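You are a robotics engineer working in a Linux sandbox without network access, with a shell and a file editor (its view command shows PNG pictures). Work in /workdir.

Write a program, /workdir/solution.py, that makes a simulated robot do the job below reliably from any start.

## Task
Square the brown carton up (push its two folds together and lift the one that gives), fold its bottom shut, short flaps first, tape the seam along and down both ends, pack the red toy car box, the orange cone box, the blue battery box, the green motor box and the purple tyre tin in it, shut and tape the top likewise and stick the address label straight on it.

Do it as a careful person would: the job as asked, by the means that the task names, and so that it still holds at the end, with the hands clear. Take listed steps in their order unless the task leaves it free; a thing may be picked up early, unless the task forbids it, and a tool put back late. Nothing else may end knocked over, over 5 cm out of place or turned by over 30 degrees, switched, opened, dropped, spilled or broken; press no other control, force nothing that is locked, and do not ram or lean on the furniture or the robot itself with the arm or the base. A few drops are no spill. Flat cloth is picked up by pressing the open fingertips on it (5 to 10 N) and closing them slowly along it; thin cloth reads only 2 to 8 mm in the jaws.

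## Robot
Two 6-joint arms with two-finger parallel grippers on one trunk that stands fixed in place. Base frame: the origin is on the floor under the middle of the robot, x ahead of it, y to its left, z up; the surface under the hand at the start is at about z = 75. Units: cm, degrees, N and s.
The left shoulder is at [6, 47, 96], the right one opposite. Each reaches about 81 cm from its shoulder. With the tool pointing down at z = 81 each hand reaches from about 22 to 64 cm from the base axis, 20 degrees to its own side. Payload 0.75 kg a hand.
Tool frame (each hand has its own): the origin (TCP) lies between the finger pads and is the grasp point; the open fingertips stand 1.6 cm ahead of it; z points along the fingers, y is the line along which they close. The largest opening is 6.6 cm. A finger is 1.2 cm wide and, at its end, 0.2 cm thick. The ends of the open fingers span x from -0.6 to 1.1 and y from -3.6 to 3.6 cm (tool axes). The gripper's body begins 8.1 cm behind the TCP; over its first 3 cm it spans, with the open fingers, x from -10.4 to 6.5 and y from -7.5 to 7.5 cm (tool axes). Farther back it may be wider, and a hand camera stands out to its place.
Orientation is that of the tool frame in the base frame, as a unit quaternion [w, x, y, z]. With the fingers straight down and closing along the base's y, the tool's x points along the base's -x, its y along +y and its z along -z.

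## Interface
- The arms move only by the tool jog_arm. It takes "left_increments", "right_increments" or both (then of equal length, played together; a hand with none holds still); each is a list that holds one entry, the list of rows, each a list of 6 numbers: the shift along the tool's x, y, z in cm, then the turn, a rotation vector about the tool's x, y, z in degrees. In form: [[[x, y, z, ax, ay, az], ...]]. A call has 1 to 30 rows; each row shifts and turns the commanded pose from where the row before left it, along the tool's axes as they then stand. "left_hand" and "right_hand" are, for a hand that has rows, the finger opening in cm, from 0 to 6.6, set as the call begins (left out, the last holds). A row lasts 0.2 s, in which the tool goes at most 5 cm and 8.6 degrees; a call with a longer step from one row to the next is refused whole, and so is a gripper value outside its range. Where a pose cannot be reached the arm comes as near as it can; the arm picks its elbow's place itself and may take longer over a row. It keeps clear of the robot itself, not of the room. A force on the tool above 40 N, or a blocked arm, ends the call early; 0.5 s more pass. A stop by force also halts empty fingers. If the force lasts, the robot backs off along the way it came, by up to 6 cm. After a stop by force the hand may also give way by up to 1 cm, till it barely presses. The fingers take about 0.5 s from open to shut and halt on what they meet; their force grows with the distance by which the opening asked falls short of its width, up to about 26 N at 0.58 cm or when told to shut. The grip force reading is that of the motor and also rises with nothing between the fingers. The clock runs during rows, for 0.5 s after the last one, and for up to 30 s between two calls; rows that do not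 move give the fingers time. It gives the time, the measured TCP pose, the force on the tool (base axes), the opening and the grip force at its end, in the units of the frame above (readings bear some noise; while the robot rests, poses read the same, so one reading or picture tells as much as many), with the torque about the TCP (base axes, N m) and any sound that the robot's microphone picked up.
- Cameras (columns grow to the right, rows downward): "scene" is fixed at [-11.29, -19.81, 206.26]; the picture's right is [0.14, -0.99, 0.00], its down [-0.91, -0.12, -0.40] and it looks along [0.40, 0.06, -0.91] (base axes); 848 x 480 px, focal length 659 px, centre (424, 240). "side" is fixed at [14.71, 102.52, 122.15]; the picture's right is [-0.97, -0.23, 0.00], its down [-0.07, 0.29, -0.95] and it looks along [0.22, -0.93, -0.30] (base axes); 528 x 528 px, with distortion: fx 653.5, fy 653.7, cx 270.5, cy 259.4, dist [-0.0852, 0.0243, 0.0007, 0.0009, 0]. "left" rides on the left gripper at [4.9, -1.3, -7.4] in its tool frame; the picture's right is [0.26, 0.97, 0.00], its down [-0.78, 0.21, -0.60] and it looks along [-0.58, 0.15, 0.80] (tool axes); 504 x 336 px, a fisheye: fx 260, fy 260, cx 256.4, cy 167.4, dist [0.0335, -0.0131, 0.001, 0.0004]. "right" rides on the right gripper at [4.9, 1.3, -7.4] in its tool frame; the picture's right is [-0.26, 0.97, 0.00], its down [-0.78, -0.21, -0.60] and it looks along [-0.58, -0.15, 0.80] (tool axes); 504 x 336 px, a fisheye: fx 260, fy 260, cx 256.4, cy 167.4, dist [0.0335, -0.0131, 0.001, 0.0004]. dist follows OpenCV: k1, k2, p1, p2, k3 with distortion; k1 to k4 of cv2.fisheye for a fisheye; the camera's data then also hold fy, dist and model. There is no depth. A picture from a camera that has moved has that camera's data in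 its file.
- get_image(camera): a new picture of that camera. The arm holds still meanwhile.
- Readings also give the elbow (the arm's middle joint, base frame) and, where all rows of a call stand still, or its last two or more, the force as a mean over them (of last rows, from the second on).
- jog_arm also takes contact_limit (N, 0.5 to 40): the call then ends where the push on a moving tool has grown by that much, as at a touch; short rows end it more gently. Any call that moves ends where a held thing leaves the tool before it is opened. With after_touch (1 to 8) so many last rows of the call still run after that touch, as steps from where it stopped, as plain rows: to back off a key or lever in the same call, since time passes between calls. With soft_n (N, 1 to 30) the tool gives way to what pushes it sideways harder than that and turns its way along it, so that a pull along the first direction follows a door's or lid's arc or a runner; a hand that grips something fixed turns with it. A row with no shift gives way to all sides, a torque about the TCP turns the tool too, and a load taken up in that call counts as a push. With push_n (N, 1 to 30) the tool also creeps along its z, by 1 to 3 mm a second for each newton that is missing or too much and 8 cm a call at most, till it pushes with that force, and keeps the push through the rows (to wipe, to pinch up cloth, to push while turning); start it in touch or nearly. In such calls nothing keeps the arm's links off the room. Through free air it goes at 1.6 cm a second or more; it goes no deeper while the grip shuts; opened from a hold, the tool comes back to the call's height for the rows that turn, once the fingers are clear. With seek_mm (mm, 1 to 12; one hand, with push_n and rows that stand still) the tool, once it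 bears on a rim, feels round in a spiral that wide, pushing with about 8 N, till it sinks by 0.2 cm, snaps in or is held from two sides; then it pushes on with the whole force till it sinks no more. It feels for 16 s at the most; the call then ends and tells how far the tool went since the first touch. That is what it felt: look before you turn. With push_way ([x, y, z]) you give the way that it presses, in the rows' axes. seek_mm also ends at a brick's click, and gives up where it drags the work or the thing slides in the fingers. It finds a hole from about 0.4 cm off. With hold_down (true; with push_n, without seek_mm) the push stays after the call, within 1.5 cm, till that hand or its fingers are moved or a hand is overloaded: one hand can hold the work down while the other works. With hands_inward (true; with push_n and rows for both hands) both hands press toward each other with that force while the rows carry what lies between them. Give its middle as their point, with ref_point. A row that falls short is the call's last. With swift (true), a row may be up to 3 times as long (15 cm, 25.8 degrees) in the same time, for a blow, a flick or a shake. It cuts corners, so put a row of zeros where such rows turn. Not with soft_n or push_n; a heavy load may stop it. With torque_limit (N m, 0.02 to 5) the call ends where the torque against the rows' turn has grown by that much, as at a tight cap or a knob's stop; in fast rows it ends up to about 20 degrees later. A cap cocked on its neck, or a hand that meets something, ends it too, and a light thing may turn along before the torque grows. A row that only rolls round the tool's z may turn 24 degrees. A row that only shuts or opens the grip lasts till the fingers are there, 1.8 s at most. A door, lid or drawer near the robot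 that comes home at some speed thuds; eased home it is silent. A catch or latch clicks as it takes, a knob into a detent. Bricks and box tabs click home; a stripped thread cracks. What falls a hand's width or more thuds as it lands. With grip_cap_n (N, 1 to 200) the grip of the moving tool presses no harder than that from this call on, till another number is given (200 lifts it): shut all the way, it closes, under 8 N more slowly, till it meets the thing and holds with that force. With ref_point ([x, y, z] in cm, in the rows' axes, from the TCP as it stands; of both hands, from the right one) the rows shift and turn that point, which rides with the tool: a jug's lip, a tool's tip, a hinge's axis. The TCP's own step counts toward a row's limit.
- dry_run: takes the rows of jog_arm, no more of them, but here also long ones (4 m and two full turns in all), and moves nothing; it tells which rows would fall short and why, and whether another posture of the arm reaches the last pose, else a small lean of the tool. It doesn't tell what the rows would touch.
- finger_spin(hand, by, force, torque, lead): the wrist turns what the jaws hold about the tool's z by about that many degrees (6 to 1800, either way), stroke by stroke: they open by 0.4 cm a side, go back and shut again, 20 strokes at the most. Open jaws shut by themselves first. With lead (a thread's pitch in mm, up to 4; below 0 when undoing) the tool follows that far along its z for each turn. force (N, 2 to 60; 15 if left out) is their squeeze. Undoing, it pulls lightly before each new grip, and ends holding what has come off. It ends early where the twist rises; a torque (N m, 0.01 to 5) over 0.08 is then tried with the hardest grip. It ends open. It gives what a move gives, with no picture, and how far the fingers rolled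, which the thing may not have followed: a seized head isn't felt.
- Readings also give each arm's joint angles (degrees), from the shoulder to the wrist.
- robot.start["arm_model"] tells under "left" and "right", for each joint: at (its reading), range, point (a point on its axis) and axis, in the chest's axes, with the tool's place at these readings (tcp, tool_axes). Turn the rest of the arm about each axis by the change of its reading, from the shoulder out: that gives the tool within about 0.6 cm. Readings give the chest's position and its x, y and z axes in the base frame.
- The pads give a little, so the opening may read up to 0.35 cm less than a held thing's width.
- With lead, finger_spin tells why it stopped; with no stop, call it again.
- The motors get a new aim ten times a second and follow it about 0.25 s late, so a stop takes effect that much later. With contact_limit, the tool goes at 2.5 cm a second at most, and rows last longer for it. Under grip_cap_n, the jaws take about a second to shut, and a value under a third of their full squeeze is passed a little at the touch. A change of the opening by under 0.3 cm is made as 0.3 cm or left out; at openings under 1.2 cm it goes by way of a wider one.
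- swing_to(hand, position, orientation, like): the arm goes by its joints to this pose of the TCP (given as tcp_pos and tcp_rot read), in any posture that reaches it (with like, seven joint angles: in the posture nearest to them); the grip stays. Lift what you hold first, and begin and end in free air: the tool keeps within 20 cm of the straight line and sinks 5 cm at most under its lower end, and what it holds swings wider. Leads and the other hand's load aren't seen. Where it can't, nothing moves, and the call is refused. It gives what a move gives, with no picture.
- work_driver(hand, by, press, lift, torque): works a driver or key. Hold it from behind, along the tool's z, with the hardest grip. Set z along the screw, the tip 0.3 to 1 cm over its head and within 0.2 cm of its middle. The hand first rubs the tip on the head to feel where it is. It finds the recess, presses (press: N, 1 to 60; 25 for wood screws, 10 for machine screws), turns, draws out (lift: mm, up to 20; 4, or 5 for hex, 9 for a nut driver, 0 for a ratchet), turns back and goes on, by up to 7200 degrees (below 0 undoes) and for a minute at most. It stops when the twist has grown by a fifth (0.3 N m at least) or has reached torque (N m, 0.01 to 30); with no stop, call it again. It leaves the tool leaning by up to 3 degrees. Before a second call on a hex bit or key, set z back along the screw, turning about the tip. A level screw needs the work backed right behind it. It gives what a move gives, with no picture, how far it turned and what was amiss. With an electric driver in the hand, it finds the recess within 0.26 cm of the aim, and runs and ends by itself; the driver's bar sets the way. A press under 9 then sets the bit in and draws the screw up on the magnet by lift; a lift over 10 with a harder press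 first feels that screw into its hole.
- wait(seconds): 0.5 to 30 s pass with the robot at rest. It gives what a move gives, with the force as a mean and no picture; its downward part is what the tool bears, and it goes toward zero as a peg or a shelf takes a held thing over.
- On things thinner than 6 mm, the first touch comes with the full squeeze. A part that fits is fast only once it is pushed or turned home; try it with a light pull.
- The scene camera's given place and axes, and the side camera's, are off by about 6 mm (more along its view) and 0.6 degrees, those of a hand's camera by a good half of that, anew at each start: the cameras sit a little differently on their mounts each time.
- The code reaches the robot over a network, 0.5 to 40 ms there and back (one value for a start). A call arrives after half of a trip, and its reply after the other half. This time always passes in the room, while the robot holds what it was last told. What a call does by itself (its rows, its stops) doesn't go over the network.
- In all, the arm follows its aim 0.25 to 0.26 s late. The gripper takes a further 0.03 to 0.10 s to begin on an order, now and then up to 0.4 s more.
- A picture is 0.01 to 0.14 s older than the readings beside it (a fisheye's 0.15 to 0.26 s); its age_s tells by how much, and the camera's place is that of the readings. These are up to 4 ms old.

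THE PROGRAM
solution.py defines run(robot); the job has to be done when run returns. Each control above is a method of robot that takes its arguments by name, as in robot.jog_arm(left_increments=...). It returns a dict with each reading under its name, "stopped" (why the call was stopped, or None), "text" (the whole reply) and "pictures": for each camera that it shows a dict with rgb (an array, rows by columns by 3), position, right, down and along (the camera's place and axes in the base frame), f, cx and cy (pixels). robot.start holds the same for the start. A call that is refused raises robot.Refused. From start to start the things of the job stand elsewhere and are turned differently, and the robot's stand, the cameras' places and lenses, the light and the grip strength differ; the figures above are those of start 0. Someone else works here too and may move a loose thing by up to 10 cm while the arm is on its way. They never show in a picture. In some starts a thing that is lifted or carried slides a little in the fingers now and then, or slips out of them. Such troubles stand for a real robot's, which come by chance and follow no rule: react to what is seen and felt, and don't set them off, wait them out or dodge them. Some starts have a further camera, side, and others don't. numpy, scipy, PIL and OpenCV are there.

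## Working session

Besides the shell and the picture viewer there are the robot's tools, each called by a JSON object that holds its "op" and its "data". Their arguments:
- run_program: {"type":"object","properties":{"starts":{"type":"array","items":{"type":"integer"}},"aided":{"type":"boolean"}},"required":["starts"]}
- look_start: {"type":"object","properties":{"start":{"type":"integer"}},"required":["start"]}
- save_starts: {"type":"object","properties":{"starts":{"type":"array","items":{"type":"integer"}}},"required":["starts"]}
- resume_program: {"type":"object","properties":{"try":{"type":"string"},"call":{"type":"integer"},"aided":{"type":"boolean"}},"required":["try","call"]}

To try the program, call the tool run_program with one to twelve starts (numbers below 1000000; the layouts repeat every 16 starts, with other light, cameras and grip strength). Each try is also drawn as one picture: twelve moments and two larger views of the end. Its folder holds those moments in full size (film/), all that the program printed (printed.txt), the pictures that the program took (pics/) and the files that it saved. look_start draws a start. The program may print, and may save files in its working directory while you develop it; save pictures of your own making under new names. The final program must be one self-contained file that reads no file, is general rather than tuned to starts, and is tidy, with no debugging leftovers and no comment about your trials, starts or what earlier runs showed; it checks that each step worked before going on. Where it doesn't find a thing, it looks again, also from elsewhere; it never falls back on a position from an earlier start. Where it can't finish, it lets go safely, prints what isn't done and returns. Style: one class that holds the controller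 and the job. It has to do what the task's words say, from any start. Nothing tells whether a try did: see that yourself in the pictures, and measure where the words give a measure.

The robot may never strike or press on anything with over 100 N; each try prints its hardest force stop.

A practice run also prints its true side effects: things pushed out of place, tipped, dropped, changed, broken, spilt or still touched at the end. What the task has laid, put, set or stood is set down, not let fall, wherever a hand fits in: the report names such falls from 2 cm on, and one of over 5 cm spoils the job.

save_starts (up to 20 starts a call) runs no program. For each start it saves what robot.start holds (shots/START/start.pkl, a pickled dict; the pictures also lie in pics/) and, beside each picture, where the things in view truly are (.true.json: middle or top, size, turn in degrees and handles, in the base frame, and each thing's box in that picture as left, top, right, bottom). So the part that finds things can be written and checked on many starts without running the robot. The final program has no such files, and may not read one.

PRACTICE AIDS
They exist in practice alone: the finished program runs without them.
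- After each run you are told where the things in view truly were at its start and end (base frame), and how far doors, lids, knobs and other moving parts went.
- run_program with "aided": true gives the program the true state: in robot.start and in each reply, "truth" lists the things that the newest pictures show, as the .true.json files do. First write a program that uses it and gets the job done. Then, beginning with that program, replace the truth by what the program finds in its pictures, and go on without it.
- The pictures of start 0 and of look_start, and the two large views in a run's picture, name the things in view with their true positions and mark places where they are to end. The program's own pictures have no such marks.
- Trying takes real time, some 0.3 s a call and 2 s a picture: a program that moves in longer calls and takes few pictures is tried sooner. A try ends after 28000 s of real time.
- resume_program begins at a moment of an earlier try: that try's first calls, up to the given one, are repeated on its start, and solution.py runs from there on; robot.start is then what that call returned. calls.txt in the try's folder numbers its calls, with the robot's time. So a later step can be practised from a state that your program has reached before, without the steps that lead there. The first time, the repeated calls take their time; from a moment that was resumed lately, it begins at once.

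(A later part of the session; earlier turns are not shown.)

```bash
cd /workdir; cat p/20_move.py p/35_flaps.py p/90_run.py p/95_dev.py
```

```text
class Packer:
    """Controls the robot and does the job."""

    def __init__(self, robot):
        self.robot, self.last = robot, robot.start
        self.offset = {hand: np.zeros(6) for hand in SIDE}       # true joint angles less their readings
        self.camera_error = {name: np.zeros(6) for name in ('scene', *SIDE)}
        self.way = {hand: np.zeros(6) for hand in SIDE}          # the way in which each joint last went
        self.aim, self.sent, self.mount = {}, {}, {}
        self.load = {hand: np.zeros((0, 3)) for hand in SIDE}    # points on what a hand holds, in its axes
        self.weight = {hand: [] for hand in SIDE}                # where and with what force it bears that
        self.contact = dict.fromkeys(SIDE, TIP)                  # where it exerts forces
        self.held = {}                                           # what a hand holds, and how to put it down
        self.place = {'platform': np.zeros(3)}
        self.looks, self.gun_home, self.gun_astray = dict(LOOKS), None, False
        self.attitude = self.upper = self.lower = self.former = self.no_amber = None
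        self.gains = {name: np.ones(3) for name in self.camera_error}
        for hand in SIDE:
            point, axes = self.aim[hand] = self.pose(hand)
            seen = robot.start['pictures'][hand]
            self.mount[hand] = (axes.T @ (seen['position'] - point),
                                axes.T @ np.column_stack([seen['right'], seen['down'], seen['along']]))
            self.rebase(hand)

    # ------------------------------------------------------------ moving

    def reading(self, hand):
        return np.delete(np.array(self.last[hand + '_joint angles'], float), 2)

    def pose(self, hand):
        return forward(hand, self.reading(hand) + self.offset[hand])

    def tip(self, hand, across=0.0):
        """Where the fingertips' middle is, or a spot so far along the jaws' line."""
        point, axes = self.pose(hand)
        return point + axes @ (TIP + across * Y)

    def lag(self, hand):
        """How far the point with which the hand bears on things is from where it was sent."""
        (point, axes), aim = self.pose(hand), self.aim[hand]
        return point - aim[0] + (axes - aim[1]) @ self.contact[hand]

    def opening(self, hand):
        return self.last[hand + '_opening']

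    def rebase(self, hand):
        """Takes the hand to be free, so that the next move makes up for what it is off by."""
        q = self.reading(hand)
        self.sent[hand] = forward(hand, q + lead(hand, q, self.way[hand], self.weight[hand]))

    def plan(self, hand, poses):
        """For each pose the ways in which the joints then strive, and the command that gets the hand there."""
        def joints(pose, force):
            q, forces = inverse(hand, pose) - self.offset[hand], [*self.weight[hand], (self.contact[hand], force)]
            return q, forces, q + lead(hand, q, 0, forces)

        steps, way = [], self.way[hand]
        before = joints(self.aim[hand], blend(self.aim[hand], self.aim[hand], 0)[2])[2]
        for pose in poses:
            require(leeway(hand, pose, self.offset[hand]) >= 1, f'the {hand} hand cannot reach {np.round(pose[0])}')
            q, forces, urge = joints(pose, pose[2])
            require(np.abs(urge - before).max() <= 90, f'the {hand} wrist would have to flip at {np.round(pose[0])}')
            way, before = np.clip(way + (urge - before) / 0.1, -1, 1), urge
            steps.append((pose, way, forward(hand, q + lead(hand, q, way, forces))))
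        return steps

    def go(self, left=None, right=None, step=3.0, angle=7.0, touching=(), **options):
        """Moves the hands together along straight lines through their poses; tells whether nothing stopped them.

        Hands that push, or are touching something, keep their command, and so go on pressing.
        """
        routes = {hand: route if isinstance(route, list) else [route]
                  for hand, route in (('left', left), ('right', right)) if route is not None}
        tracks = {hand: [self.aim[hand]] for hand in routes}
        for index in range(max(map(len, routes.values()))):
            legs = {hand: (tracks[hand][-1], route[min(index, len(route) - 1)]) for hand, route in routes.items()}
            count = 1 + int(max(max(np.linalg.norm(b[0] - a[0]) / step, np.linalg.norm(spin_of(a[1].T @ b[1])) / angle,
                                    np.linalg.norm(blend(a, b, 1)[2] - blend(a, b, 0)[2]) / 3)
                                for a, b in legs.values()) - 1e-6)
            for hand, (a, b) in legs.items():
                tracks[hand] += [blend(a, b, (i + 1) / count) for i in range(count)]
        plans = {hand: self.plan(hand, track[1:]) for hand, track in tracks.items()}
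        rows = {hand: [] for hand in plans}
        for steps in zip(*plans.values()):
            legs = {hand: (self.sent[hand], command) for hand, (_, _, command) in zip(plans, steps)}
            count = 1 + int(max(max(np.linalg.norm(b[0] - a[0]) / 4.9, np.linalg.norm(spin_of(a[1].T @ b[1])) / 8.5)
                                for a, b in legs.values()))
            if len(next(iter(rows.values()))) + count > 30 and not self.send(rows, options):
                return False
            for hand, state in zip(plans, steps):
                poses = [blend(*legs[hand], i / count) for i in range(count + 1)]
                rows[hand] += [np.r_[a[1].T @ (b[0] - a[0]), spin_of(a[1].T @ b[1])].tolist() for a, b in zip(poses, poses[1:])]
                self.aim[hand], self.way[hand], self.sent[hand] = state
        if not self.send(rows, options):
            return False
        for hand in plans:
            if hand not in touching and not self.aim[hand][2].any():
                self.rebase(hand)
        return True

    def send(self, rows, options):
        """Plays the rows and empties them."""
        self.last = self.robot.jog_arm(**{hand + '_increments': [list(rows[hand])] for hand in rows}, **options)
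        stopped = self.last['stopped'] or any(np.linalg.norm(self.lag(hand)) > 9 for hand in rows)
        for hand, (name, _) in self.held.items():
            require(self.opening(hand) > 1, f'the {name} has slipped')
        for hand in rows:
            rows[hand].clear()
            if stopped:
                self.aim[hand] = self.pose(hand)
                self.rebase(hand)
        return not stopped

    def move(self, left=None, right=None, **options):
        """Like go, for moves that nothing should stop."""
        require(self.go(left, right, **options), f'an arm was stopped on its way ({self.last["stopped"]})')

    def grip(self, hand, opening, rows=4, **options):
        self.move(**{hand: [self.aim[hand]] * rows, hand + '_hand': opening}, **options)

    def touch(self, hand, pose, way=-Z, most=3.0, needed=True, firm=0.5):
        """Feels from a pose along a way till the hand is held back; tells how far from the pose that is."""
        for depth in np.arange(0.6, most, 0.4):
            self.move(**{hand: shifted(pose, depth * way)}, step=0.5, touching=[hand])
            behind, force = -self.lag(hand) @ way, -way @ self.last[hand + '_force']
            if behind > firm or behind > 0.15 and force > 20:
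                return depth - behind
        require(not needed, f'the {hand} hand feels nothing at {np.round(pose[0])}')
        return most

    def gaps(self, points, ignored=()):
        """For each solid around, how far each point lies outside it in x, y and z."""
        for name in self.place.keys() - set(ignored):
            middle, axes = spot(self.place[name])
            local = (points - middle) @ axes
            solids = BULK.get(name) or [np.vstack(self.looks[name][1])]
            if name == 'carton' and self.former:
                solids.append(np.vstack(resting(panels(*self.former))))
            for solid in solids:
                yield np.maximum(solid.min(0) - (0, 0, 99) - local, local - solid.max(0))

    def room(self, points, *ignored):
        """The least distance from the points to the things around; negative where they are inside one."""
        return min((np.linalg.norm(np.maximum(gap, 0), axis=1) + np.minimum(gap.max(1), 0)).min()
                   for gap in self.gaps(points, ignored))

    def deficit(self, hand, pose):
        """How much higher the hand and its load would have to be to pass clear over everything."""
        points = np.vstack([hand_points(pose), self.load[hand] @ pose[1].T + pose[0]])
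        return 2 + max(np.max(-gap[gap[:, :2].max(1) < 1.5, 2], initial=TABLE - points[:, 2].min())
                       for gap in self.gaps(points))

    def drawn_in(self, hand, pose):
        """The pose, moved toward the shoulder if it is too far out."""
        inward = unit((shoulder(hand) - pose[0]) * (1, 1, 0))
        return max((shifted(pose, by * inward) for by in range(10)), key=lambda pose: leeway(hand, pose, self.offset[hand]) > 2)

    def route(self, hand, goal):
        """Poses that take the hand to the goal by its joints, raised where something is in the way."""
        require(leeway(hand, goal) >= 0, f'the {hand} hand cannot reach {np.round(goal[0])}')
        start = self.aim[hand]
        ends = [shifted(pose, max(0, self.deficit(hand, pose)) * Z) for pose in (start, goal)]
        a, b = [inverse(hand, high if leeway(hand, high) > 0 else low) for high, low in zip(ends, (start, goal))]
        fine = [forward(hand, q) for q in np.linspace(a, b, 40)]
        cost = np.cumsum([0] + [max(np.linalg.norm(v[0] - u[0]) / 4.0, np.linalg.norm(spin_of(u[1].T @ v[1])) / 7.0,
                                    np.abs(b - a).max() / 39 / 10.0) for u, v in zip(fine, fine[1:])])
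        share = np.interp(np.linspace(0, cost[-1], int(cost[-1]) + 2), cost, np.linspace(0, 1, 40))
        poses = [forward(hand, a + (b - a) * t) for t in share]
        need = np.maximum([self.deficit(hand, pose) for pose in poses], 0)
        index = np.arange(len(need))
        lift = np.maximum((need - 1.5 * np.abs(index - index[:, None])).max(1), 0)
        return [self.drawn_in(hand, shifted(pose, up * Z)) for pose, up in zip(poses, lift)] + [goal]

    def travel(self, left=None, right=None, **options):
        """Takes hands through free air to poses that can be come down on."""
        goals = {'left': left, 'right': right}
        self.move(**{hand: self.route(hand, goal) for hand, goal in goals.items() if goal is not None},
                  step=4.5, angle=8.0, **options)

    def park(self, *hands):
        """Draws the hands, or both, back over the robot's own platform, out of the scene camera's view."""
        self.travel(**{hand: (vec(8, 29 * SIDE[hand], 104), pointing(-90 * SIDE[hand], 80)) for hand in hands or SIDE})

    # ------------------------------------------------------------ taking pictures

    def look(self, name):
        """A new picture, with the camera's true place."""
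        if name in SIDE:
            self.last = self.robot.wait(seconds=0.5)
        seen = dict(self.robot.get_image(camera=name)['pictures'][name], name=name)
        seen['told'] = np.array(seen['position'], float), np.column_stack([seen['right'], seen['down'], seen['along']])
        seen['tint'] = tint(seen['rgb'], self.gains[name])
        seen['readings'] = {hand: self.reading(hand) for hand in SIDE}
        seen = self.placed(seen, self.offset, self.camera_error)
        parts = []
        for hand in SIDE:
            pose, joints, _ = links(hand, self.reading(hand) + self.offset[hand])
            if name == hand:
                parts += hand_parts(pose, self.opening(hand))[:2]
            elif name == 'scene':
                ball = drum(4, -3, 3)
                parts += hand_parts(pose, self.opening(hand)) + [np.vstack([joints[i] + ball, joints[i + 1] + ball]) for i in (1, 2)]
        return {**seen, 'clear': unhidden(seen, parts)}

    def placed(self, seen, offset, camera_error):
        """The picture with the place that its camera has, given these errors of the joints and the cameras."""
        name, (point, axes) = seen['name'], seen['told']
        if name in SIDE:
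            tool, tool_axes = forward(name, seen['readings'][name] + offset[name])
            point, axes = tool + tool_axes @ self.mount[name][0], tool_axes @ self.mount[name][1]
        return nudged({**seen, 'position': point, 'axes': axes}, camera_error[name])

    def viewpoint(self, hand, target, axes, distance):
        """The pose with these axes in which the hand's camera sees the target beyond the fingers."""
        return target - axes @ (distance * unit([-0.4, 0.1 * SIDE[hand], 0.91]) + self.mount[hand][0]), axes

    def vantage(self, hand, target, toward, distance):
        """A free pose in which the hand's camera sees the target from as near to a direction as can be."""
        poses = [self.viewpoint(hand, target, pointing(azimuth, dip, roll), distance)
                 for azimuth in range(-180, 180, 15) for dip in (30, 45, 60, 75) for roll in range(-135, 136, 45)]
        for pose in sorted(poses, key=lambda pose: -(pose[0] + pose[1] @ self.mount[hand][0]) @ toward):
            if leeway(hand, pose) > 15 and self.deficit(hand, pose) <= 0:
                return pose
        raise RuntimeError(f'the {hand} hand cannot look at {np.round(target)}')

    # ------------------------------------------------------------ folding an end shut

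    def on_near_flap(self, angle, off=0.0):
        """The left hand's pose with its shut fingers on the near short flap at this angle, or so far off it."""
        radius, out = np.interp(angle, (30, 100), (5.2, 3.9)), 0.3 + off
        pose = self.finger((-11.3 + radius * sin(angle) - out * cos(angle), np.interp(angle, (80, 102), (-1, 1)),
                            radius * cos(angle) + out * sin(angle)), pointing(-25, 42, -60))
        force = 0 if off else np.interp(angle, (0, 35), (0, 4))
        return pushing(pose, self.body()[1] @ (force * vec(cos(angle), 0, -sin(angle))))

    def on_far_flap(self, angle, off=0.0, astride=False):
        """The right hand's pose with the farther of its open fingers on the far short flap at this angle, or so far off it.

        Astride, it is the nearer finger, and the farther one ends up against the far wall.
        """
        radius = np.interp(angle, (102, 104), (4.9, 6.4)) if astride else np.interp(angle, (30, 95), (5.5, 6.6))
        lean, dip = np.interp(angle, (20, 90), (28, 12)), np.interp(angle * astride, (30, 100), (78, 90))
        pose = self.finger((11.3 - radius * sin(angle) + (0.3 + off) * cos(angle), -1, radius * cos(angle) + (0.2 + off) * sin(angle)),
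                           turn(X, lean) @ pointing(0, dip, 90), -3.3 if astride else 3.3)
        force = 0 if off else np.interp(angle - self.upper[0], (0, 35, 105), (0, 26, 38)) / radius
        return pushing(pose, self.body()[1] @ (force * vec(-cos(angle), 0, -sin(angle))))

    def wedging(self, along, high, force=0):
        """The right hand's pose with its open fingers between the short flaps' edges."""
< truncated lines 252-254 >
...ng=None):
        """The pose with the flank of the shut fingers on the edge of the hand's long flap, bearing down on it."""
        side, level = SIDE[hand], self.body()[1]
        axes = level @ pointing(-78 * side, np.interp(angle, (55, 85), (15, 26)), 180)
        edge = self.at(along or (-5.5 if hand == 'left' else 0), side * 7.7 * (1 - sin(angle)), 0.45 + 7.7 * cos(angle) + 0.17 * sin(angle) + up)
        return pushing((edge - axes @ vec(-1.2, 0, -0.4), axes), -force * Z)

    def crease(self, hand, first, last):
        """Folds the hand's long flap on between these angles."""
        self.move(**{hand: [self.on_long_flap(hand, angle, np.interp(angle, (35, 60, 85), (8.5, 6, 5.5)))
                            for angle in range(first, last + 1, 5)]}, step=0.7)
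        self.say(f'{hand} {last}')
        require(self.lag(hand)[2] < (1.2 if last < 60 else 1.5), f'the {hand} flap is jammed')

    def let_go(self, hand):
        """Lets the hand's long flap come up gently, and leaves it."""
        self.move(**{hand: [self.on_long_flap(hand, angle, np.interp(angle, (45, 80), (0, 4))) for angle in range(80, 34, -5)]
                     + [self.on_long_flap(hand, 20, up=3), shifted(self.on_long_flap(hand, 0, up=6), 4 * SIDE[hand] * Y)]}, step=1.5)

    def slid(self):
        """Finds the carton anew while its short flaps are held down; tells how far it has slid."""
        before = self.place['carton']
        self.note(UPRIGHT, (90, 90, 0, 0), self.lower)
        self.find('carton', [self.look('scene')], 6, 10)
        self.note(UPRIGHT, (55, 55, 0, 0), self.lower)
        return apart(before, self.place['carton'])

    def fold_short_flaps(self):
        """Folds both short flaps in, and leaves the right hand's open fingers holding them down."""
        near = [self.on_near_flap(min(angle + max(angle - 50, 0) / 3, 102)) for angle in range(-15, 106, 8)]
        creased = self.upper[0] > 0       # then the far flap cannot bear against the push on the near one
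        far = [self.on_far_flap(angle, astride=creased) for angle in ((*range(30, 103, 8), 104) if creased else range(-15, 90, 8))]
        self.travel(left=self.on_near_flap(-25, 3), right=shifted(far[0], 4.5 * Z), left_hand=0, right_hand=6.6)
        self.confirm('carton')
        if creased:
            self.move(left=near[0], right=far, step=1)
            self.say('pinned')
            self.move(left=near, step=1)
            self.say('near')
            self.move(right=[shifted(far[-1], 5 * Z), self.on_far_flap(70, 2), self.on_far_flap(75), self.on_far_flap(87)], step=1)
        else:
            self.move(left=near, right=far, step=1)
        self.say('short flaps')
        require(self.slid() < 2.8, 'the carton has slid away from the near flap')
        self.move(right=[self.wedging(1.6, -0.4, 4), self.wedging(1.0, -1.8, 4)], step=0.7)
        self.say('far down')
        self.move(right=self.wedging(0, -3, 4), step=0.5)
        self.say('wedge')
        self.move(left=[self.on_near_flap(90, 1.5), self.on_near_flap(30, 5), self.on_near_flap(20, 9)], step=1.5)
        self.say('wedged')

    def fold_shut(self):
        """Folds the upper end's short flaps in and the left flap over them, which keeps them down; then the right flap."""
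        if not self.upper[2]:
            self.bring(self.bench())
            self.fold_short_flaps()
            try:
                self.slid()
                self.travel(left=self.on_long_flap('left', 0, up=3))
                self.move(left=self.on_long_flap('left', 0), step=1)
                self.crease('left', 0, 40)
            finally:
                self.grip('right', 2)       # open, the fingers would jam between the rising flaps
                self.say('closed wedge')
                self.move(right=[self.wedging(0, -2), self.wedging(0, 11), shifted(self.wedging(0, 15), -7 * Y)], step=2)
            self.say('out')
            self.crease('left', 45, 85)
            self.note(UPRIGHT, (90, 90, 42, 0), self.lower)
            self.let_go('left')
            self.find_carton()
        self.travel(right=self.on_long_flap('right', 0, up=3), right_hand=0)
        self.confirm('carton')
        self.move(right=self.on_long_flap('right', 0), step=1)
        self.crease('right', 0, 85)
        self.note(UPRIGHT, AJAR, self.lower)
        self.let_go('right')
        self.find_carton()

    def on_face(self, angle, off=0.0):
        """The right hand's pose with its shut fingertips on the creased right flap at this angle, or so far off it."""
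        out, force = 0.65 + off, 0 if off else np.interp(angle, (40, 90), (0, 8))
        pose = self.finger((5.5, 5 * sin(angle) - out * cos(angle) - 7.7, 0.45 + 5 * cos(angle) + out * sin(angle)),
                           pointing(80, 55, 180))
        return pushing(pose, self.body()[1] @ (force * vec(0, cos(angle), -sin(angle))))

    def holding(self, along, across, high, force=0, dip=28):
        """The left hand's pose with its shut fingers laid over the long flaps."""
        return pushing(self.finger((along, across, 1.35 + high), pointing(-80, dip, 180)), -force * Z)

    def hold_shut(self):
        """Closes both long flaps, the right one ahead, and leaves the left hand pressing on their seam."""
        self.travel(left=self.on_long_flap('left', 20, up=3, along=-3), right=self.on_face(20, 3), left_hand=0, right_hand=0)
        self.confirm('carton')
        angles = range(30, 91, 5)
        self.note(UPRIGHT, SHUT, self.lower)
        self.former = UPRIGHT, AJAR, self.lower
        self.move(left=[self.on_long_flap('left', angle, np.interp(angle, (35, 85), (0, 6)), along=-3) for angle in angles],
                  right=[self.on_face(min(30 + 1.3 * (angle - 30), 90)) for angle in angles], step=0.7)
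        self.say('closed')
        self.move(left=[self.holding(-3, -2.4, 0, 8), self.holding(-3, -2.4, 0, 21)], step=0.5)
        self.move(right=[self.on_face(90, 0.5), self.on_face(90, 3), shifted(self.on_face(90, 7), -12 * Y)], step=2)
        self.say('held')

    # ------------------------------------------------------------ the job

    def steps(self):
        return [('finding the things', self.get_bearings), ('squaring the carton up', self.open_up),
                ('standing it up', self.stand_up), ('folding its bottom shut', self.fold_shut), ('taping its bottom', self.seal),
                ('turning it over', self.turn_over),
                *[(f'packing the {name}', lambda name=name: self.pack(name)) for name in GOODS],
                ('folding its top shut', self.fold_top), ('taping its top', self.seal), ('sticking the label on', self.stick_label)]

    def open_up(self):
        if self.attitude is None:
            self.square_up()
            self.lock_square()
        require(self.find_carton() > 72, 'its walls do not stand square')

    def fold_top(self):
        self.find_carton()
        self.fold_shut()

    def withdraw(self):
        """Puts down what the hands still hold, notes where they lost the rest, and draws them back."""
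        self.last = self.robot.wait(seconds=1)
        for hand in SIDE:
            point, axes = self.aim[hand] = self.pose(hand)
            self.rebase(hand)
            if hand in self.held and self.opening(hand) < 1:
                self.place[self.held.pop(hand)[0]] = (point + axes @ np.vstack([TIP, self.load[hand]]).mean(0)) * (1, 1, 0)
                self.load[hand], self.weight[hand], self.contact[hand] = np.zeros((0, 3)), [], TIP
        free = [hand for hand in SIDE if hand not in self.held]
        for hand in free:
            point, axes = self.aim[hand]
            self.grip(hand, min(self.opening(hand) + 1.5, 6.6))
            away = point + (6 * Z if axes[2, 2] < -0.75 else 2 * Z - 4 * axes[:, 2]), axes
            if leeway(hand, away) > 6:
                self.move(**{hand: away}, step=1.5)
        for hand in free:
            self.park(hand)
        for _, put_down in list(self.held.values()):
            put_down()
        self.park()

    def recover(self):
        """After a mishap: frees the hands, and looks at how things now are."""
        self.withdraw()
        if self.gun_astray:
            self.right_gun()
        if self.attitude is not None:
            self.find_carton()

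    def attempt(self, what, step):
        """Does a step, beginning anew after each mishap; tells whether it got done."""
        for again in range(TRIES):
            try:
                if again:
                    self.recover()
                step()
                return True
            except Exception as error:
                print(f'While {what}: {error}')
        return False

    def work(self):
        """Does the steps in their order; where one cannot be done, lets go and tells what is left."""
        steps = self.steps()
        while steps and self.attempt(*steps[0]):
            del steps[0]
        if steps:
            self.attempt('letting go', self.withdraw)
            print('Not done:', ', '.join(what for what, _ in steps))
        else:
            print('The parcel is packed, taped and labelled.')


import pickle, glob, os, time
np.set_printoptions(precision=1, suppress=True, linewidth=200)


import builtins, sys, traceback
def print(*a, **k):
    if 'MOCK' in globals(): return builtins.print(*a, **k)
    with open('log.txt', 'a') as f:
        builtins.print(*a, file=f)
        if str(a[0]).startswith('While'): builtins.print('   AT', type(sys.exc_info()[1]).__name__, *[f'{t.name}:{t.lineno}' for t in traceback.extract_tb(sys.exc_info()[2])[1:]], file=f)
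    if not str(a[0]).startswith((' #', '==', '   ')) or 'LOUD' in globals(): builtins.print(*a)


class Counter:
    def __init__(s, robot): s.r = robot; s.n = 0; s.start = robot.start; s.Refused = getattr(robot, 'Refused', Exception); s.truth = {}
    def __getattr__(s, k):
        def f(**a):
            out = getattr(s.r, k)(**a); s.n += 1
            if k == 'get_image': s.truth.update({t['name']: dict(t, n=s.n) for t in out.get('truth', [])})
            elif out.get('stopped') and 'contact_limit' not in a: print('   STOP', s.n, out['stopped'][:60])
            if out.get('sound'): print('   SOUND', s.n, out['sound'])
            return out
        return f


class Dev(Packer):
    def told(s, since=0):
        T = {n: t for n, t in s.robot.truth.items() if t['n'] > since}; c = T.get('brown carton')
        return (f"C{c['centre']} {c.get('yaw')} t{c.get('tilt')} " if c else '') + ' '.join(sorted(f"{n.split()[2][0]}{n.split()[3][0]}={t['now']:.0f}" for n, t in T.items() if n.startswith('brown') and 'now' in t and abs(t['now']) > 1 and n[13:] not in ('back wall',)))
    def label_truth(s):
        if 'MOCK' in globals() or VERBOSE < 2: return ''
        s.look('scene'); t = s.robot.truth.get('address label'); return f"{t['centre']} {t.get('yaw')} t{t.get('tilt')} {t.get('foot_top_z')}" if t else ''
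    def gun_lies(s):
        t = s.robot.truth.get('red tape gun'); return f"G{t['centre']} {t.get('yaw')} t{t.get('tilt')} h{t.get('handles')}" if t else ''
    def gun_truth(s, n):
        t = s.robot.truth.get('red tape gun')
        if 'tape gun' in s.place or not t or t['n'] <= n or 'handles' not in t: return ''
        p, R = s.pose('right'); c = vec(*t['handles'][0]); w = vec(*t['centre']) - c; a = unit(np.cross(w, R[:, 1])); h = turn(a, -11.3) @ unit(w); b = np.cross(a, h)
        P = c + 23.3 * h - 2.7 * b; m, K = s.body(); ht = R.T @ h
        return f"roller{(P - m) @ K - RIM * Z} lean {np.degrees(np.arcsin(h @ K[:, :2]))} swing {heading((-ht[0], ht[2])):.1f} off{R.T @ (P - p) - s.contact['right']}"
    def say(s, *a, cams=('scene',)):
        if 'MOCK' in globals() or not VERBOSE: return
        n = s.robot.n
        if VERBOSE < 2 and a[0] not in ('pressed', 'left 85', 'closed'): cams = ()
        for c in cams: s.log.append(('say', a[0], {k: v for k, v in s.look(c).items() if k != 'tint'}, {h: s.pose(h) for h in SIDE}, s.gains, dict(s.robot.truth)))
        print(f' #{n}', *[np.round(v, 2) if isinstance(v, (float, np.ndarray)) else {k: round(float(w), 2) for k, w in v.items()} if isinstance(v, dict) else v for v in a], *[f"{h[0]}{s.lag(h)}" for h in SIDE], s.told(n), s.gun_truth(n))
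    def keep(s, *a):
        if 'MOCK' not in globals(): s.log.append((*a, {}))
    def find(s, name, views, *a, **k):
        if 'MOCK' in globals(): return True
        before = s.place[name]; r = Packer.find(s, name, views, *a, **k)
        if s.index and (name not in GOODS or len(a) or len(views) > 1 or apart(before, s.place[name]) > 1):
            s.log.append((name, s.place[name], s.looks[name], [{k: v for k, v in p.items() if k != 'tint'} for p in views], s.gains, dict(s.robot.truth)))
            print(f' #{s.robot.n} found' if r else f' #{s.robot.n} NOT FOUND', name, s.place[name], f'{apart(before, s.place[name]):.1f}', s.told(s.robot.n - 6) if name == 'carton' else '')
        return r


def saved_state(start):
    best = []
    for folder in sorted(glob.glob('/workdir/runs/*/calls.txt'))[-40:]:
        times = {int(l.split()[0]): float(l.split()[1]) for l in open(folder) if l[0].isdigit()}
        for path in glob.glob(folder[:-9] + 'state_*.pkl'):
            n = int(path.split('_')[-1][:-4])
            if abs(times.get(n, -9) - start['t']) < 0.3:
                st = pickle.load(open(path, 'rb'))
                best.append((abs(times[n] - start['t']) + sum(np.linalg.norm(forward(h, np.delete(start[h + '_joint angles'], 2) + st['offset'][h])[0] - st['aim'][h][0]) for h in SIDE), path, n))
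    return min(best)[1:]


def run(robot):
    resumed = 'MOCK' not in globals() and ('arm_model' not in robot.start or robot.start.get('t', 1) > 0)
    d = Dev.__new__(Dev) if resumed else Dev(Counter(robot)); d.log = []; first = 0
    if 'MOCK' in globals(): robot.prepare(d); first = 1
    elif resumed:
        d.robot = Counter(robot); path, n = globals().get('STATE') or saved_state(robot.start); print('from', path[14:]); state = pickle.load(open(path, 'rb')); d.former = None; d.gun_astray = False; d.no_amber = True; d.__dict__.update(state); d.robot.n = n; d.last = d.robot.wait(seconds=0.5)
        first = globals().get('STEP', state['index'] + 1)
        if 'PATCH' in globals(): PATCH(d)
    try:
        for d.index, (what, step) in list(enumerate(d.steps()))[first:globals().get('LAST')]:
            if 'MOCK' in globals(): robot.stage = f'{d.index} {what[-14:]}'; step(); continue
            if not d.attempt(what, step): print('FAIL', what, d.robot.n); break
            pickle.dump({k: v for k, v in d.__dict__.items() if k not in ('robot', 'log', 'last')}, open(f'state_{d.robot.n}.pkl', 'wb')); print(f'== {d.index} {what} #{d.robot.n} t={d.last["t"]:.0f}')
        else: 'MOCK' in globals() or print('ALL DONE')
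    except RuntimeError as e: print('FAIL', what, d.robot.n, e)
    finally:
        if 'MOCK' not in globals(): pickle.dump(d.log, open('finds.pkl', 'wb'))
```

```bash
cd /workdir; grep -n -E "While|AT|confirm" runs/118_start175/log.txt | cut -c1-250; grep -n -E "While|AT " runs/118_start172/log.txt | cut -c1-250; tail -n 30 runs/118_start172/log.txt | cut -c1-200
```

```text
14: #88 confirm 0.38 9.1345825 l[ 0.2 -0.2  0.5] r[ 0.1 -0.3  0.1]  
21: #103 confirm 0.32 2.9946976 l[-0.1 -0.2  0. ] r[-0.   0.   0.5]  
36: #128 confirm 0.1 0.5080261 l[-0.2  0.1 -0. ] r[ 0.   0.  -0.2]  
41: #140 confirm 0.12 0.79922485 l[ 0.2 -0.1  0.5] r[ 0.2 -0.   0.3]  
68: #226 confirm 0.14 1.1048584 l[0.  0.4 0.3] r[0.4 0.1 0. ]  
74: #245 confirm 0.16 1.479248 l[-0.1  0.2  0.3] r[0.3 0.  0. ]  
90: #298 confirm 0.29 2.6145325 l[ 0.1  0.2 -0.2] r[ 0.  -0.1  0. ]  
99: #333 confirm 0.1 0.52274704 l[-0.1  0.3 -0.1] r[-0.1  0.1  0.1]  
108: #373 confirm 0.17 1.5225096 l[ 0.1 -0.1 -0.4] r[0.1 0.1 0.2]  
121: #431 confirm 0.11 0.69646454 l[-0.1 -0.1 -0.1] r[-0.2  0.2 -0.3]  
134: #486 confirm 0.13 0.9123993 l[-0.   0.3 -0.4] r[ 0.  -0.  -0.1]  
140: #511 confirm 9.84 47.70466 l[ 0.2 -0.2  0.5] r[ 0.1 -0.1  0.1]  
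141:While folding its top shut: the carton has been moved
142:   AT RuntimeError fold_top:1695 fold_shut:1155 bring:1030 carry:1010 confirm:736
147: #533 confirm 9.65 50.54768 l[-0.   0.2 -0.3] r[0.1 0.  0.2]  
148:While folding its top shut: the carton has been moved
149:   AT RuntimeError fold_top:1695 fold_shut:1155 bring:1030 carry:1010 confirm:736
154: #555 confirm 9.3 45.97165 l[-0.2  0.1 -0.3] r[0.2 0.1 0.2]  
155:While folding its top shut: the carton has been moved
156:   AT RuntimeError fold_top:1695 fold_shut:1155 bring:1030 carry:1010 confirm:736
34:While folding its bottom shut: the left flap is jammed
35:   AT RuntimeError fold_shut:1167 crease:1113 require:18
127:While taping its bottom: some of the tape is missing
128:   AT RuntimeError seal:1478 require:18
192:While packing the blue box: the blue box is not between the fingers
193:   AT RuntimeError <lambda>:1684 pack:1591 pick:1530 require:18
245:While folding its top shut: an arm was stopped on its way (stopped in row 16 (right hand): the force on the tool passed its limit at 40 N (the readings are from after the stop); the commanded pose is now the measured one)
246:   AT RuntimeError fold_top:1695 fold_shut:1156 fold_short_flaps:1142 move:595 require:18
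253:While folding its top shut: an arm was stopped on its way (stopped in row 19 (right hand): the arm was blocked (hand on something outside); the commanded pose is now the measured one)
254:   AT RuntimeError fold_top:1695 fold_shut:1156 fold_short_flaps:1142 move:595 require:18
267:While folding its top shut: an arm was stopped on its way (stopped in row 17 (right hand): the force on the tool passed its limit at 40 N (the readings are from after the stop); the commanded pose is now the measured one)
268:   AT RuntimeError fold_top:1695 fold_shut:1156 fold_short_flaps:1142 move:595 require:18
 #843 guises [  43.3  -12.5   -3.3 1040.5] [  43.3  -12.5   -3.3 1040.5] l[-0.3 -0.   0.2] r[-0.2  0.1  0.1]  
 #843 found carton [ 43.3 -12.5  -3.3] 0.0 C[43.7, -5.1, 80.2] -5.0 t90 bb=90 bt=8 ft=-1 lt=-1
 #843 square [ 43.2 -12.5  -4.9  92.6] 1044.7533 0.96739924 l[-0.3 -0.   0.2] r[-0.2  0.1  0.1]  
 #845 confirm 11.9 12.556328 l[ 0.2 -0.1  0.1] r[ 0.2 -0.1  0.3]  
   STOP 846 stopped in row 16 (right hand): the force on the tool passed
While folding its top shut: an arm was stopped on its way (stopped in row 16 (right hand): the force on the tool passed its limit at 40 N (the readings are from after the stop); the commanded pose is 
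   AT RuntimeError fold_top:1695 fold_shut:1156 fold_short_flaps:1142 move:595 require:18
 #860 found carton [ 42.3 -13.4 -14.7] 1.3 C[44.4, -6.1, 80.2] -16.0 t90 bb=90 bt=8 ft=-1 lt=1 rt=1
 #860 square [ 42.2 -13.2 -16.1  92.5] 1012.3634 0.9651928 l[ 0.2 -0.2 -0.1] r[-0.1 -0.2 -0.1]  
 #866 found carton [ 42.3 -13.3 -14.7] 0.1 C[44.4, -6.1, 80.2] -16.0 t90 bt=8 ft=-1 lt=1 lw=88 rt=1
 #866 square [ 42.2 -13.2 -15.9  92.9] 1017.6368 0.9678235 l[ 0.1 -0.1  0.2] r[-0.   0.1 -0. ]  
 #869 confirm 0.11 0.18828583 l[-0.2 -0.  -0.1] r[0.1 0.2 0.3]  
   STOP 870 stopped in row 19 (right hand): the arm was blocked (hand on
While folding its top shut: an arm was stopped on its way (stopped in row 19 (right hand): the arm was blocked (hand on something outside); the commanded pose is now the measured one)
   AT RuntimeError fold_top:1695 fold_shut:1156 fold_short_flaps:1142 move:595 require:18
 #885 found carton [ 42.4 -14.1 -26.1] 0.9 C[45.7, -7.5, 80.2] -27.0 t90 bt=7 ft=-1 lt=1 lw=88 rt=2
 #885 square [ 42.4 -14.1 -27.   92.2] 1019.49207 0.97047436 l[0.1 0.1 0. ] r[ 0.1 -0.4  0.1]  
 #891 found carton [ 42.4 -14.1 -26.2] 0.1 C[45.7, -7.5, 80.2] -27.0 t90 bt=7 ft=-1 lt=1 lw=88 rt=2
 #891 square [ 42.4 -14.1 -26.8  92. ] 1015.581 0.96895653 l[-0.1 -0.3 -0. ] r[ 0.  -0.  -0.1]  
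 #893 confirm 0.1 0.3539505 l[ 0.  -0.3  0.1] r[0.  0.2 0. ]  
 #895 taken 0.25 l[ 0.1 -0.3  0. ] r[ 0.2 -0.   0.1]  
 #896 carried 0.25 l[ 0.1 -0.3  0. ] r[-0.1 -0.1  0.1]  
 #904 guises [  43.1  -12.2   -4.3 1031.4] [  43.1  -12.2   -4.3 1031.4] l[ 0.2 -0.   0. ] r[-0.1  0.1  0.1]  
 #904 found carton [ 43.1 -12.2  -4.2] 0.0 C[43.7, -4.8, 80.2] -5.0 t90 bb=90 bt=8 ft=-1 lt=1 rt=2
 #904 square [ 43.1 -12.2  -5.   92.4] 1035.2761 0.9629777 l[ 0.2 -0.   0. ] r[-0.1  0.1  0.1]  
 #906 confirm 11.8 17.310371 l[ 0.1 -0.   0.6] r[0.2 0.1 0.4]  
   STOP 907 stopped in row 17 (right hand): the force on the tool passed
While folding its top shut: an arm was stopped on its way (stopped in row 17 (right hand): the force on the tool passed its limit at 40 N (the readings are from after the stop); the commanded pose is 
   AT RuntimeError fold_top:1695 fold_shut:1156 fold_short_flaps:1142 move:595 require:18
FAIL folding its top shut 907
```

```bash
cd /workdir; sed -n 236,244p runs/118_start172/log.txt | cut -c1-200; sed -n 1140,1144p solution.py; ls runs/118_start172 runs/118_start172/film; ls runs/118_start172/pics | tail -30; grep -n "def wedging" -A4 p/35_flaps.py; cat p/30_square.py
```

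```text
 #830 square [ 41.6 -18.7   0.4  92.7] 1016.0115 0.97460407 l[ 0.2  0.2 -0.2] r[-0.1  0.   0.1]  
 #832 confirm 7.19 23.199846 l[ 0.4  0.2 -0.1] r[ 0.  -0.2  0.1]  
 #834 taken 0.3 l[ 0.3  0.2 -0.1] r[0.2 0.  0.1]  
 #835 carried 0.25 l[ 0.4  0.1 -0.1] r[-0.1 -0.4  0. ]  
 #843 guises [  43.3  -12.5   -3.3 1040.5] [  43.3  -12.5   -3.3 1040.5] l[-0.3 -0.   0.2] r[-0.2  0.1  0.1]  
 #843 found carton [ 43.3 -12.5  -3.3] 0.0 C[43.7, -5.1, 80.2] -5.0 t90 bb=90 bt=8 ft=-1 lt=-1
 #843 square [ 43.2 -12.5  -4.9  92.6] 1044.7533 0.96739924 l[-0.3 -0.   0.2] r[-0.2  0.1  0.1]  
 #845 confirm 11.9 12.556328 l[ 0.2 -0.1  0.1] r[ 0.2 -0.1  0.3]  
   STOP 846 stopped in row 16 (right hand): the force on the tool passed
            self.move(right=[shifted(far[-1], 5 * Z), self.on_far_flap(70, 2), self.on_far_flap(75), self.on_far_flap(87)], step=1)
        else:
            self.move(left=near, right=far, step=1)
        self.say('short flaps')
        require(self.slid() < 2.8, 'the carton has slid away from the near flap')
runs/118_start172:
calls.txt
film
film.png
finds.pkl
log.txt
pics
printed.txt
solution.py
state_162.pkl
state_40.pkl
state_488.pkl
state_522.pkl
state_577.pkl
state_632.pkl
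state_713.pkl
state_767.pkl
state_80.pkl
state_824.pkl
state_95.pkl

runs/118_start172/film:
00_0s.png
01_412s.png
02_789s.png
03_1068s.png
04_1184s.png
05_1300s.png
06_1414s.png
07_1488s.png
08_1553s.png
09_1611s.png
10_1685s.png
11_1723s.png
897_scene.json
897_scene.png
899_left.json
899_left.png
901_right.json
901_right.png
904_scene.json
904_scene.png
916_scene.json
916_scene.png
918_left.json
918_left.png
920_right.json
920_right.png
922_scene.json
922_scene.png
924_left.json
924_left.png
926_right.json
926_right.png
928_scene.json
928_scene.png
935_scene.json
935_scene.png
937_left.json
937_left.png
939_right.json
939_right.png
941_scene.json
941_scene.png
23:    def wedging(self, along, high, force=0):
24-        """The right hand's pose with its open fingers between the short flaps' edges."""
25-        return pushing(self.finger((along, -3.6, high), pointing(0, 86, 90)), -force * Z)
26-
27-    def on_long_flap(self, hand, angle, force=0.0, up=0.0, along=None):
    # ------------------------------------------------------------ the carton's state

    def note(self, axes, upper, lower):
        """Takes the carton to stand with these axes, turned by its heading, and with its flaps at these angles."""
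        self.attitude, self.upper, self.lower = axes, upper, lower
        self.looks['carton'] = 'brown', resting(panels(axes, upper, lower))

    def body(self, place=None, axes=None):
        """The pose of the carton's middle, as it is or as it would rest at a place with these axes."""
        middle, level = spot(self.place['carton'] if place is None else place)
        axes = self.attitude if axes is None else axes
        return middle - panels(axes, self.upper, self.lower)[..., 2].min() * Z, level @ axes

    def at(self, along, across, high):
        """The point so far along the carton's seam, across it and above its upper short flaps' hinges."""
        middle, axes = self.body()
        return middle + axes @ vec(along, across, RIM + high)

    def over_carton(self, place):
        """Whether a place lies within the upright carton's walls."""
        middle, axes = self.body()
        return np.all(np.abs((spot(place)[0] - middle) @ axes)[:2] < (11.3, 7.8))

    def finger(self, point, axes, across=0.0):
        """The pose for a fingertip at such a point, with tool axes given in the carton's."""
        return tip_at(self.at(*point), self.body()[1] @ axes, across)

    def stand_back(self):
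        """Takes the hands to where their cameras see the carton from its sides; gives all cameras' pictures."""
        target = spot(self.place['carton'])[0] + 8 * Z
        self.travel(**{hand: easiest(hand, [self.viewpoint(hand, target, pointing(-azimuth * SIDE[hand], dip), 40)
                                            for dip in (42, 55) for azimuth in (90, 105)]) for hand in SIDE},
                    left_hand=6.6, right_hand=6.6)
        return [self.look(name) for name in ('scene', *SIDE)]

    def find_carton(self):
        """Finds the opened carton from above and from its sides; gives the angle between its walls.

        After it has been carried, it may stand as was meant or have fallen back to how it stood before.
        """
        views = self.stand_back()
        if self.former:
            guises = (self.attitude, self.upper, self.lower), self.former
            found = [match(views, ('brown', resting(panels(*guise))), self.place['carton'], 18, 85) for guise in guises]
            self.say('guises', *[np.append(*result[:2]) for result in found], cams=())
            best = int(found[1][1] > found[0][1])
            self.note(*guises[best])
            self.place['carton'], self.former = found[best][0], None
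        views = self.seek('carton', views)
        figures, score, share = fit(views, 'brown', lambda at: within(at, resting(panels(self.attitude, self.upper, self.lower, at[3]))),
                                    np.append(self.place['carton'], 88), vec(0.4, 0.4, 2, 3))
        self.place['carton'] = figures[:3]
        self.say('square', figures, score, share, cams=())
        return figures[3]

    # ------------------------------------------------------------ squaring the carton

    def stop_pose(self, place, along, inward, high, lean=26):
        """The left hand's pose with its shut fingers at the flat carton's left fold."""
        return tip_at(within(place, (along, 19.2 - inward, high + 0.25)), turn(Z, place[2]) @ pointing(-90, 90 - lean, 180))

    def lift_pose(self, place, along, inward, high, lean=14):
        """The right hand's pose with the pad of its outer finger at the flat carton's right fold."""
        return tip_at(within(place, (along, inward - 18.5, high)), turn(Z, place[2]) @ turn(X, lean) @ DOWN, -3.3)

    def make_room(self):
        """Slides the flat carton to where it lies straight and both its folds can be got at."""
        sheet = block((-12.7, -18.6, 0.5), (12.7, 18.6, 0.5))

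        def merit(place):
            hands = [hand_points(self.stop_pose(place, -3, -1, 0.3), 0), hand_points(self.lift_pose(place, -3, -1.5, 0.3))]
            return (3 * min(self.room(np.vstack([within(place, sheet), *hands]), 'carton'), 2) - 0.3 * abs(place[2])
                    - 0.2 * abs(place[0] - near) - max(near - place[0], 0) - 0.1 * abs(place[1] + 17))

        near = max(42, self.place['table'][0] + 13)
        for _ in range(4):
            above = self.viewpoint('right', spot(self.place['tape gun'])[0] - 8 * X, pointing(45, 70), 40)
            self.travel(right=above)
            views = [self.look('scene'), self.look('right')]
            self.seek('tape gun', views)
            self.seek('carton', views)
            now = self.place['carton']
            best = max((vec(near + x, y, angle) for x in (0, 2) for y in range(-30, -5) for angle in (-8, 0, 8)), key=merit)
            if merit(now) > merit(best) - 1.5:
                return
            press = [tip_at(within(place, (-2, -4, 1)), turn(Z, place[2]) @ DOWN) for place in np.linspace(now, best, 6)]
            self.travel(right=shifted(press[0], 2 * Z), right_hand=6.6)
            sink = -(self.touch('right', press[0]) + 1.0) * Z
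            self.move(right=[shifted(pose, sink) for pose in press], step=0.8, angle=3, touching=['right'])
            self.move(right=shifted(press[-1], 5 * Z), step=1)

    def square_up(self):
        """Pushes the two folds together, lifts the right one and takes it over till the walls stand square."""
        for height in (0.8, 0.65, 0.95, 0.5, 0.8):
            self.make_room()
            if self.raise_fold(self.place['carton'], height):
                return
        raise RuntimeError('the carton does not open')

    def raise_fold(self, place, height):
        """One go at it, with the right fingertip so high against its fold; tells whether the carton gave."""
        def left(inward, high, lean=26):
            return self.stop_pose(place, -3, inward, high + level['left'], lean)

        def right(inward, high, lean=14):
            return self.lift_pose(place, -3, inward, high + level['right'], lean)

        def follow(*angles):
            squeeze = np.interp(angles, (2, 10, 25, 45, 70, 90), (0.5, 2.1, 2.1, 1.2, 0.7, 0.3))
            self.move(left=[left(np.interp(a, (2, 10, 45, 90), (-0.3, 0.6, 0.3, -0.5)), np.interp(a, (60, 78), (-0.3, 3)),
                                 np.interp(a, (60, 82), (26, 36))) for a in angles],
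                      right=[right(first + 15 * (1 - cos(a)) + more, height - 0.5 + 15 * sin(a) - np.interp(a, (25, 60), (0, 1.3)),
                                   np.interp(a, (30, 90), (14, 4))) for a, more in zip(angles, squeeze)],
                      step=0.7, touching=SIDE)

        def span():
            return np.linalg.norm(self.tip('left') - self.tip('right', -3.3))

        level = dict.fromkeys(SIDE, 0)
        self.travel(left=left(-1, 4), right=right(-1.5, 4), left_hand=0, right_hand=6.6)
        self.move(left=left(-1, 1.5), right=right(-1.5, 1.5), step=1)
        level['left'], level['right'] = -self.touch('left', left(-1, 0)), -self.touch('right', right(-1.5, 0))
        self.move(left=left(-0.8, 0), right=right(-1.5, height), step=0.5)
        self.move(left=left(-0.3, -0.3), right=right(-0.6, height), step=0.4, touching=SIDE)
        first = self.touch('right', right(-0.6, height), turn(Z, place[2]) @ Y, 3.5, needed=False) - 0.6
        flat = span()
        self.say('at folds', level, first, flat)
        if first < 2:
            follow(*range(4, 17, 2))
            follow(*range(19, 38, 3))
            self.say('pushed', span() - flat)
        if first >= 2 or not 0.8 < flat - span() < 4.5 or self.lag('right') @ Y > -0.4:
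            self.move(left=[left(-0.8, 0)] * 2 + [left(-1, 5)], right=[right(1, 2), right(-1.5, 2), right(-1.5, 5)], step=0.7)
            return False
        follow(*range(40, 62, 3))
        follow(*range(64, 92, 3))
        self.say('arc')
        top = vec(*self.tip('right', 3.3)[:2], TABLE + 15.75 + level['right'])
        self.move(right=pushing(tip_at(top, turn(Z, place[2]) @ turn(X, -4) @ DOWN, 3.3), (0, 3, -19)), angle=2)
        self.move(left=[left(-2, 5, 36), left(-6, 12, 36)], step=1.5)
        self.say('held')
        self.place['carton'] = vec(*within(place, (0, 7.6 + first, 0))[:2], place[2])
        self.note(LYING, OPEN, OPEN)
        return True

    def lock_square(self):
        """Folds in the left short flap, which keeps the walls square."""
        place = self.place['carton']

        def push(angle, out=0.5):
            point = (-4.65 - 5.5 * cos(angle) - out * sin(angle), 11.3 - 5.5 * sin(angle) + out * cos(angle), 8)
            return tip_at(within(place, point), turn(Z, place[2]) @ pointing(-30, 20))

        self.travel(left=shifted(push(-20), 5 * Y + 4 * Z))
        self.move(left=push(-20))
        self.move(left=[pushing(push(angle), np.interp(angle, (0, 35), (0, 4)) * vec(sin(angle), -cos(angle), 0))
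                        for angle in range(-10, 101, 10)], step=1)
        self.say('flap')
        self.move(left=[push(70), push(30, 1.5), shifted(push(-20), 3 * Y + 2 * Z), shifted(push(-20), 5 * Y + 7 * Z)], step=1.5)
        self.move(right=[shifted(self.aim['right'], up * Z) for up in (0, 1, 6)], step=1)
        self.note(LYING, (48, 0, 0, 0), OPEN)
```

```bash
cd /workdir; grep -n -E "^ *(84[3-9]|85[0-2]) " runs/118_start172/calls.txt | cut -c1-250; ls runs/118_start172/pics | grep -E "^8[3-7].*png"; sed -n 185,235p runs/118_start172/log.txt | cut -c1-170
```

```text
843:843 1601.4 s get_image
844:844 1610.8 s jog_arm
845:845 1610.8 s get_image
846:846 1614.7 s jog_arm
847:847 1616.2 s wait
848:848 1617.8 s jog_arm
849:849 1619.1 s jog_arm
850:850 1620.4 s jog_arm
851:851 1621.8 s jog_arm
852:852 1626.3 s jog_arm
830_right.png
834_right.png
835_scene.png
842_scene.png
859_right.png
861_scene.png
863_left.png
865_right.png
867_scene.png
874_scene.png
876_left.png
878_right.png
 #617 confirm 0.15 0.6098957 l[-0.2  0.3 -0. ] r[-0.1  0.1  0.1]  
 #627 down orange box 4.03 2.19 l[-0.2  0.3 -0. ] r[0.1 0.3 1. ]  
 #632 found orange box [ 36.1 -15.6  93.5] 0.3 
== 7 packing the orange box #632 t=1292
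 #634 found blue box [57.2 21.4 88.9] 0.0 
 #638 found blue box [57.1 21.4 89.1] 0.1 
 #642 gripped blue box left 75 [ 57.1  21.4 269.1] 0.0 l[ 0.2 -0.2 -0.1] r[ 0.3 -0.   0.1]  
While packing the blue box: the blue box is not between the fingers
   AT RuntimeError <lambda>:1684 pack:1591 pick:1530 require:18
 #656 found carton [ 41.6 -19.2   1.4] 0.2 C[41.4, -11.7, 80.2] 0.0 t90 bb=90 bt=7 fb=90 lt=-1
 #656 square [ 41.5 -19.1  -0.3  92.9] 1107.3872 0.9684286 l[-0.  -0.4 -0.1] r[0.1 0.2 0.1]  
 #658 found blue box [55.9 12.5 87.6] 8.9 
 #662 found blue box [55.8 12.4 88.2] 0.1 
 #666 gripped blue box left 75 [ 56.3  12.4 268.2] 3.0 l[ 0.1 -0.  -0. ] r[ 0.1 -0.2 -0. ]  
 #667 relay [42.  -0.1  0. ] 4.65 l[-0.1 -0.  -0.4] r[ 0.1 -0.2 -0.1]  
 #676 down blue box 3.0 -1.2 l[-0.  -0.1  0.5] r[ 0.1 -0.2 -0. ]  
 #684 found carton [ 41.6 -19.2   0.7] 0.1 C[41.4, -11.7, 80.2] 0.0 t90 bb=90 bt=7 fb=90 lt=-1
 #684 square [ 41.5 -19.1  -0.6  92.4] 1114.5715 0.9694225 l[0.  0.1 0. ] r[-0.1 -0.   0.2]  
 #689 found blue box [42.   0.1  0.8] 0.2 
 #693 gripped blue box right 61 [42.   0.1  0.8] 3.0 l[ 0.2  0.2 -0.1] r[0.1 0.1 0. ]  
 #696 confirm 0.33 2.3870354 l[ 0.2  0.2 -0.1] r[ 0.   0.  -0.1]  
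 #708 down blue box 3.0 1.32 l[ 0.2  0.3 -0.1] r[0.1 0.4 0.9]  
 #713 found blue box [ 41.9 -14.7  90.5] 0.8 
== 8 packing the blue box #713 t=1406
 #715 found green box [51.3 13.5 89.7] 0.0 
 #719 found green box [51.2 13.4 88.9] 0.1 
 #723 gripped green box left 61 [ 51.2  13.4 268.9] 3.45 l[ 0.2 -0.2 -0. ] r[ 0.1  0.2 -0.1]  
 #724 relay [42.  -0.1  0. ] 7.7 l[-0.  -0.1 -0.3] r[ 0.1  0.2 -0.1]  
 #733 down green box 3.45 -1.2 l[ 0.  -0.1  0.5] r[ 0.1  0.1 -0.2]  
 #741 found carton [ 41.6 -19.3   1.3] 0.3 C[41.5, -11.8, 80.2] 0.0 t90 bb=90 bt=7 fb=90 ft=1 lt=-1
 #741 square [ 41.5 -19.2  -0.8  92.8] 1084.0564 0.9675309 l[0.  0.1 0.1] r[ 0.1 -0.   0.1]  
 #746 found green box [41.8 -0.  -0.8] 0.2 
 #750 gripped green box right 61 [41.8 -0.  -0.8] 3.45 l[ 0.4  0.3 -0.1] r[ 0.2  0.3 -0.1]  
 #753 confirm 0.53 4.4119263 l[ 0.3  0.4 -0.1] r[-0.1  0.2 -0.2]  
 #762 down green box 3.45 2.47 l[ 0.3  0.4 -0.1] r[ 0.4 -0.1  0.9]  
 #767 found green box [ 36.2 -22.4 -96.6] 0.7 
== 9 packing the green box #767 t=1485
 #769 found purple tin [43.3 13.2 47.2] 0.0 
 #773 found purple tin [43.2 13.3 57.4] 0.1 
 #777 gripped purple tin left 61 [ 43.2  13.3 237.4] 4.78 l[-0.2 -0.1  0.1] r[-0.  -0.1 -0.1]  
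 #778 relay [42.  -0.2  0. ] 8.21 l[-0.2 -0.1 -0.1] r[-0.  -0.1 -0.2]  
 #787 down purple tin 4.78 -1.2 l[ 0.  -0.   0.6] r[-0.  -0.1 -0.2]  
 #795 found carton [ 41.7 -19.1   1.2] 0.2 C[41.5, -11.8, 80.2] 0.0 t90 bb=90 bt=9 fb=90 ft=-1 lt=-1
 #795 square [ 41.6 -19.   -0.3  93.5] 1049.1039 0.9764178 l[0.2 0.1 0.1] r[ 0.1 -0.1 -0. ]  
 #800 found purple tin [42.1  0.   6.1] 0.2 
 #804 gripped purple tin right 61 [42.1  0.   6.1] 4.75 l[-0.1  0.3 -0.1] r[ 0.2  0.1 -0.1]  
 #807 confirm 0.43 3.582323 l[-0.1  0.3 -0.2] r[ 0.1  0.  -0. ]  
 #819 down purple tin 4.75 1.32 l[-0.1  0.3 -0.1] r[ 0.4 -0.   0.9]  
 #824 found purple tin [ 42.2 -22.3 -57.5] 0.8 
== 10 packing the purple tin #824 t=1574
 #830 found carton [ 41.6 -18.8   1.8] 0.2 C[41.5, -11.5, 80.2] 0.0 t90 bb=90 bt=11 fb=90 ft=-1 lt=-1
```

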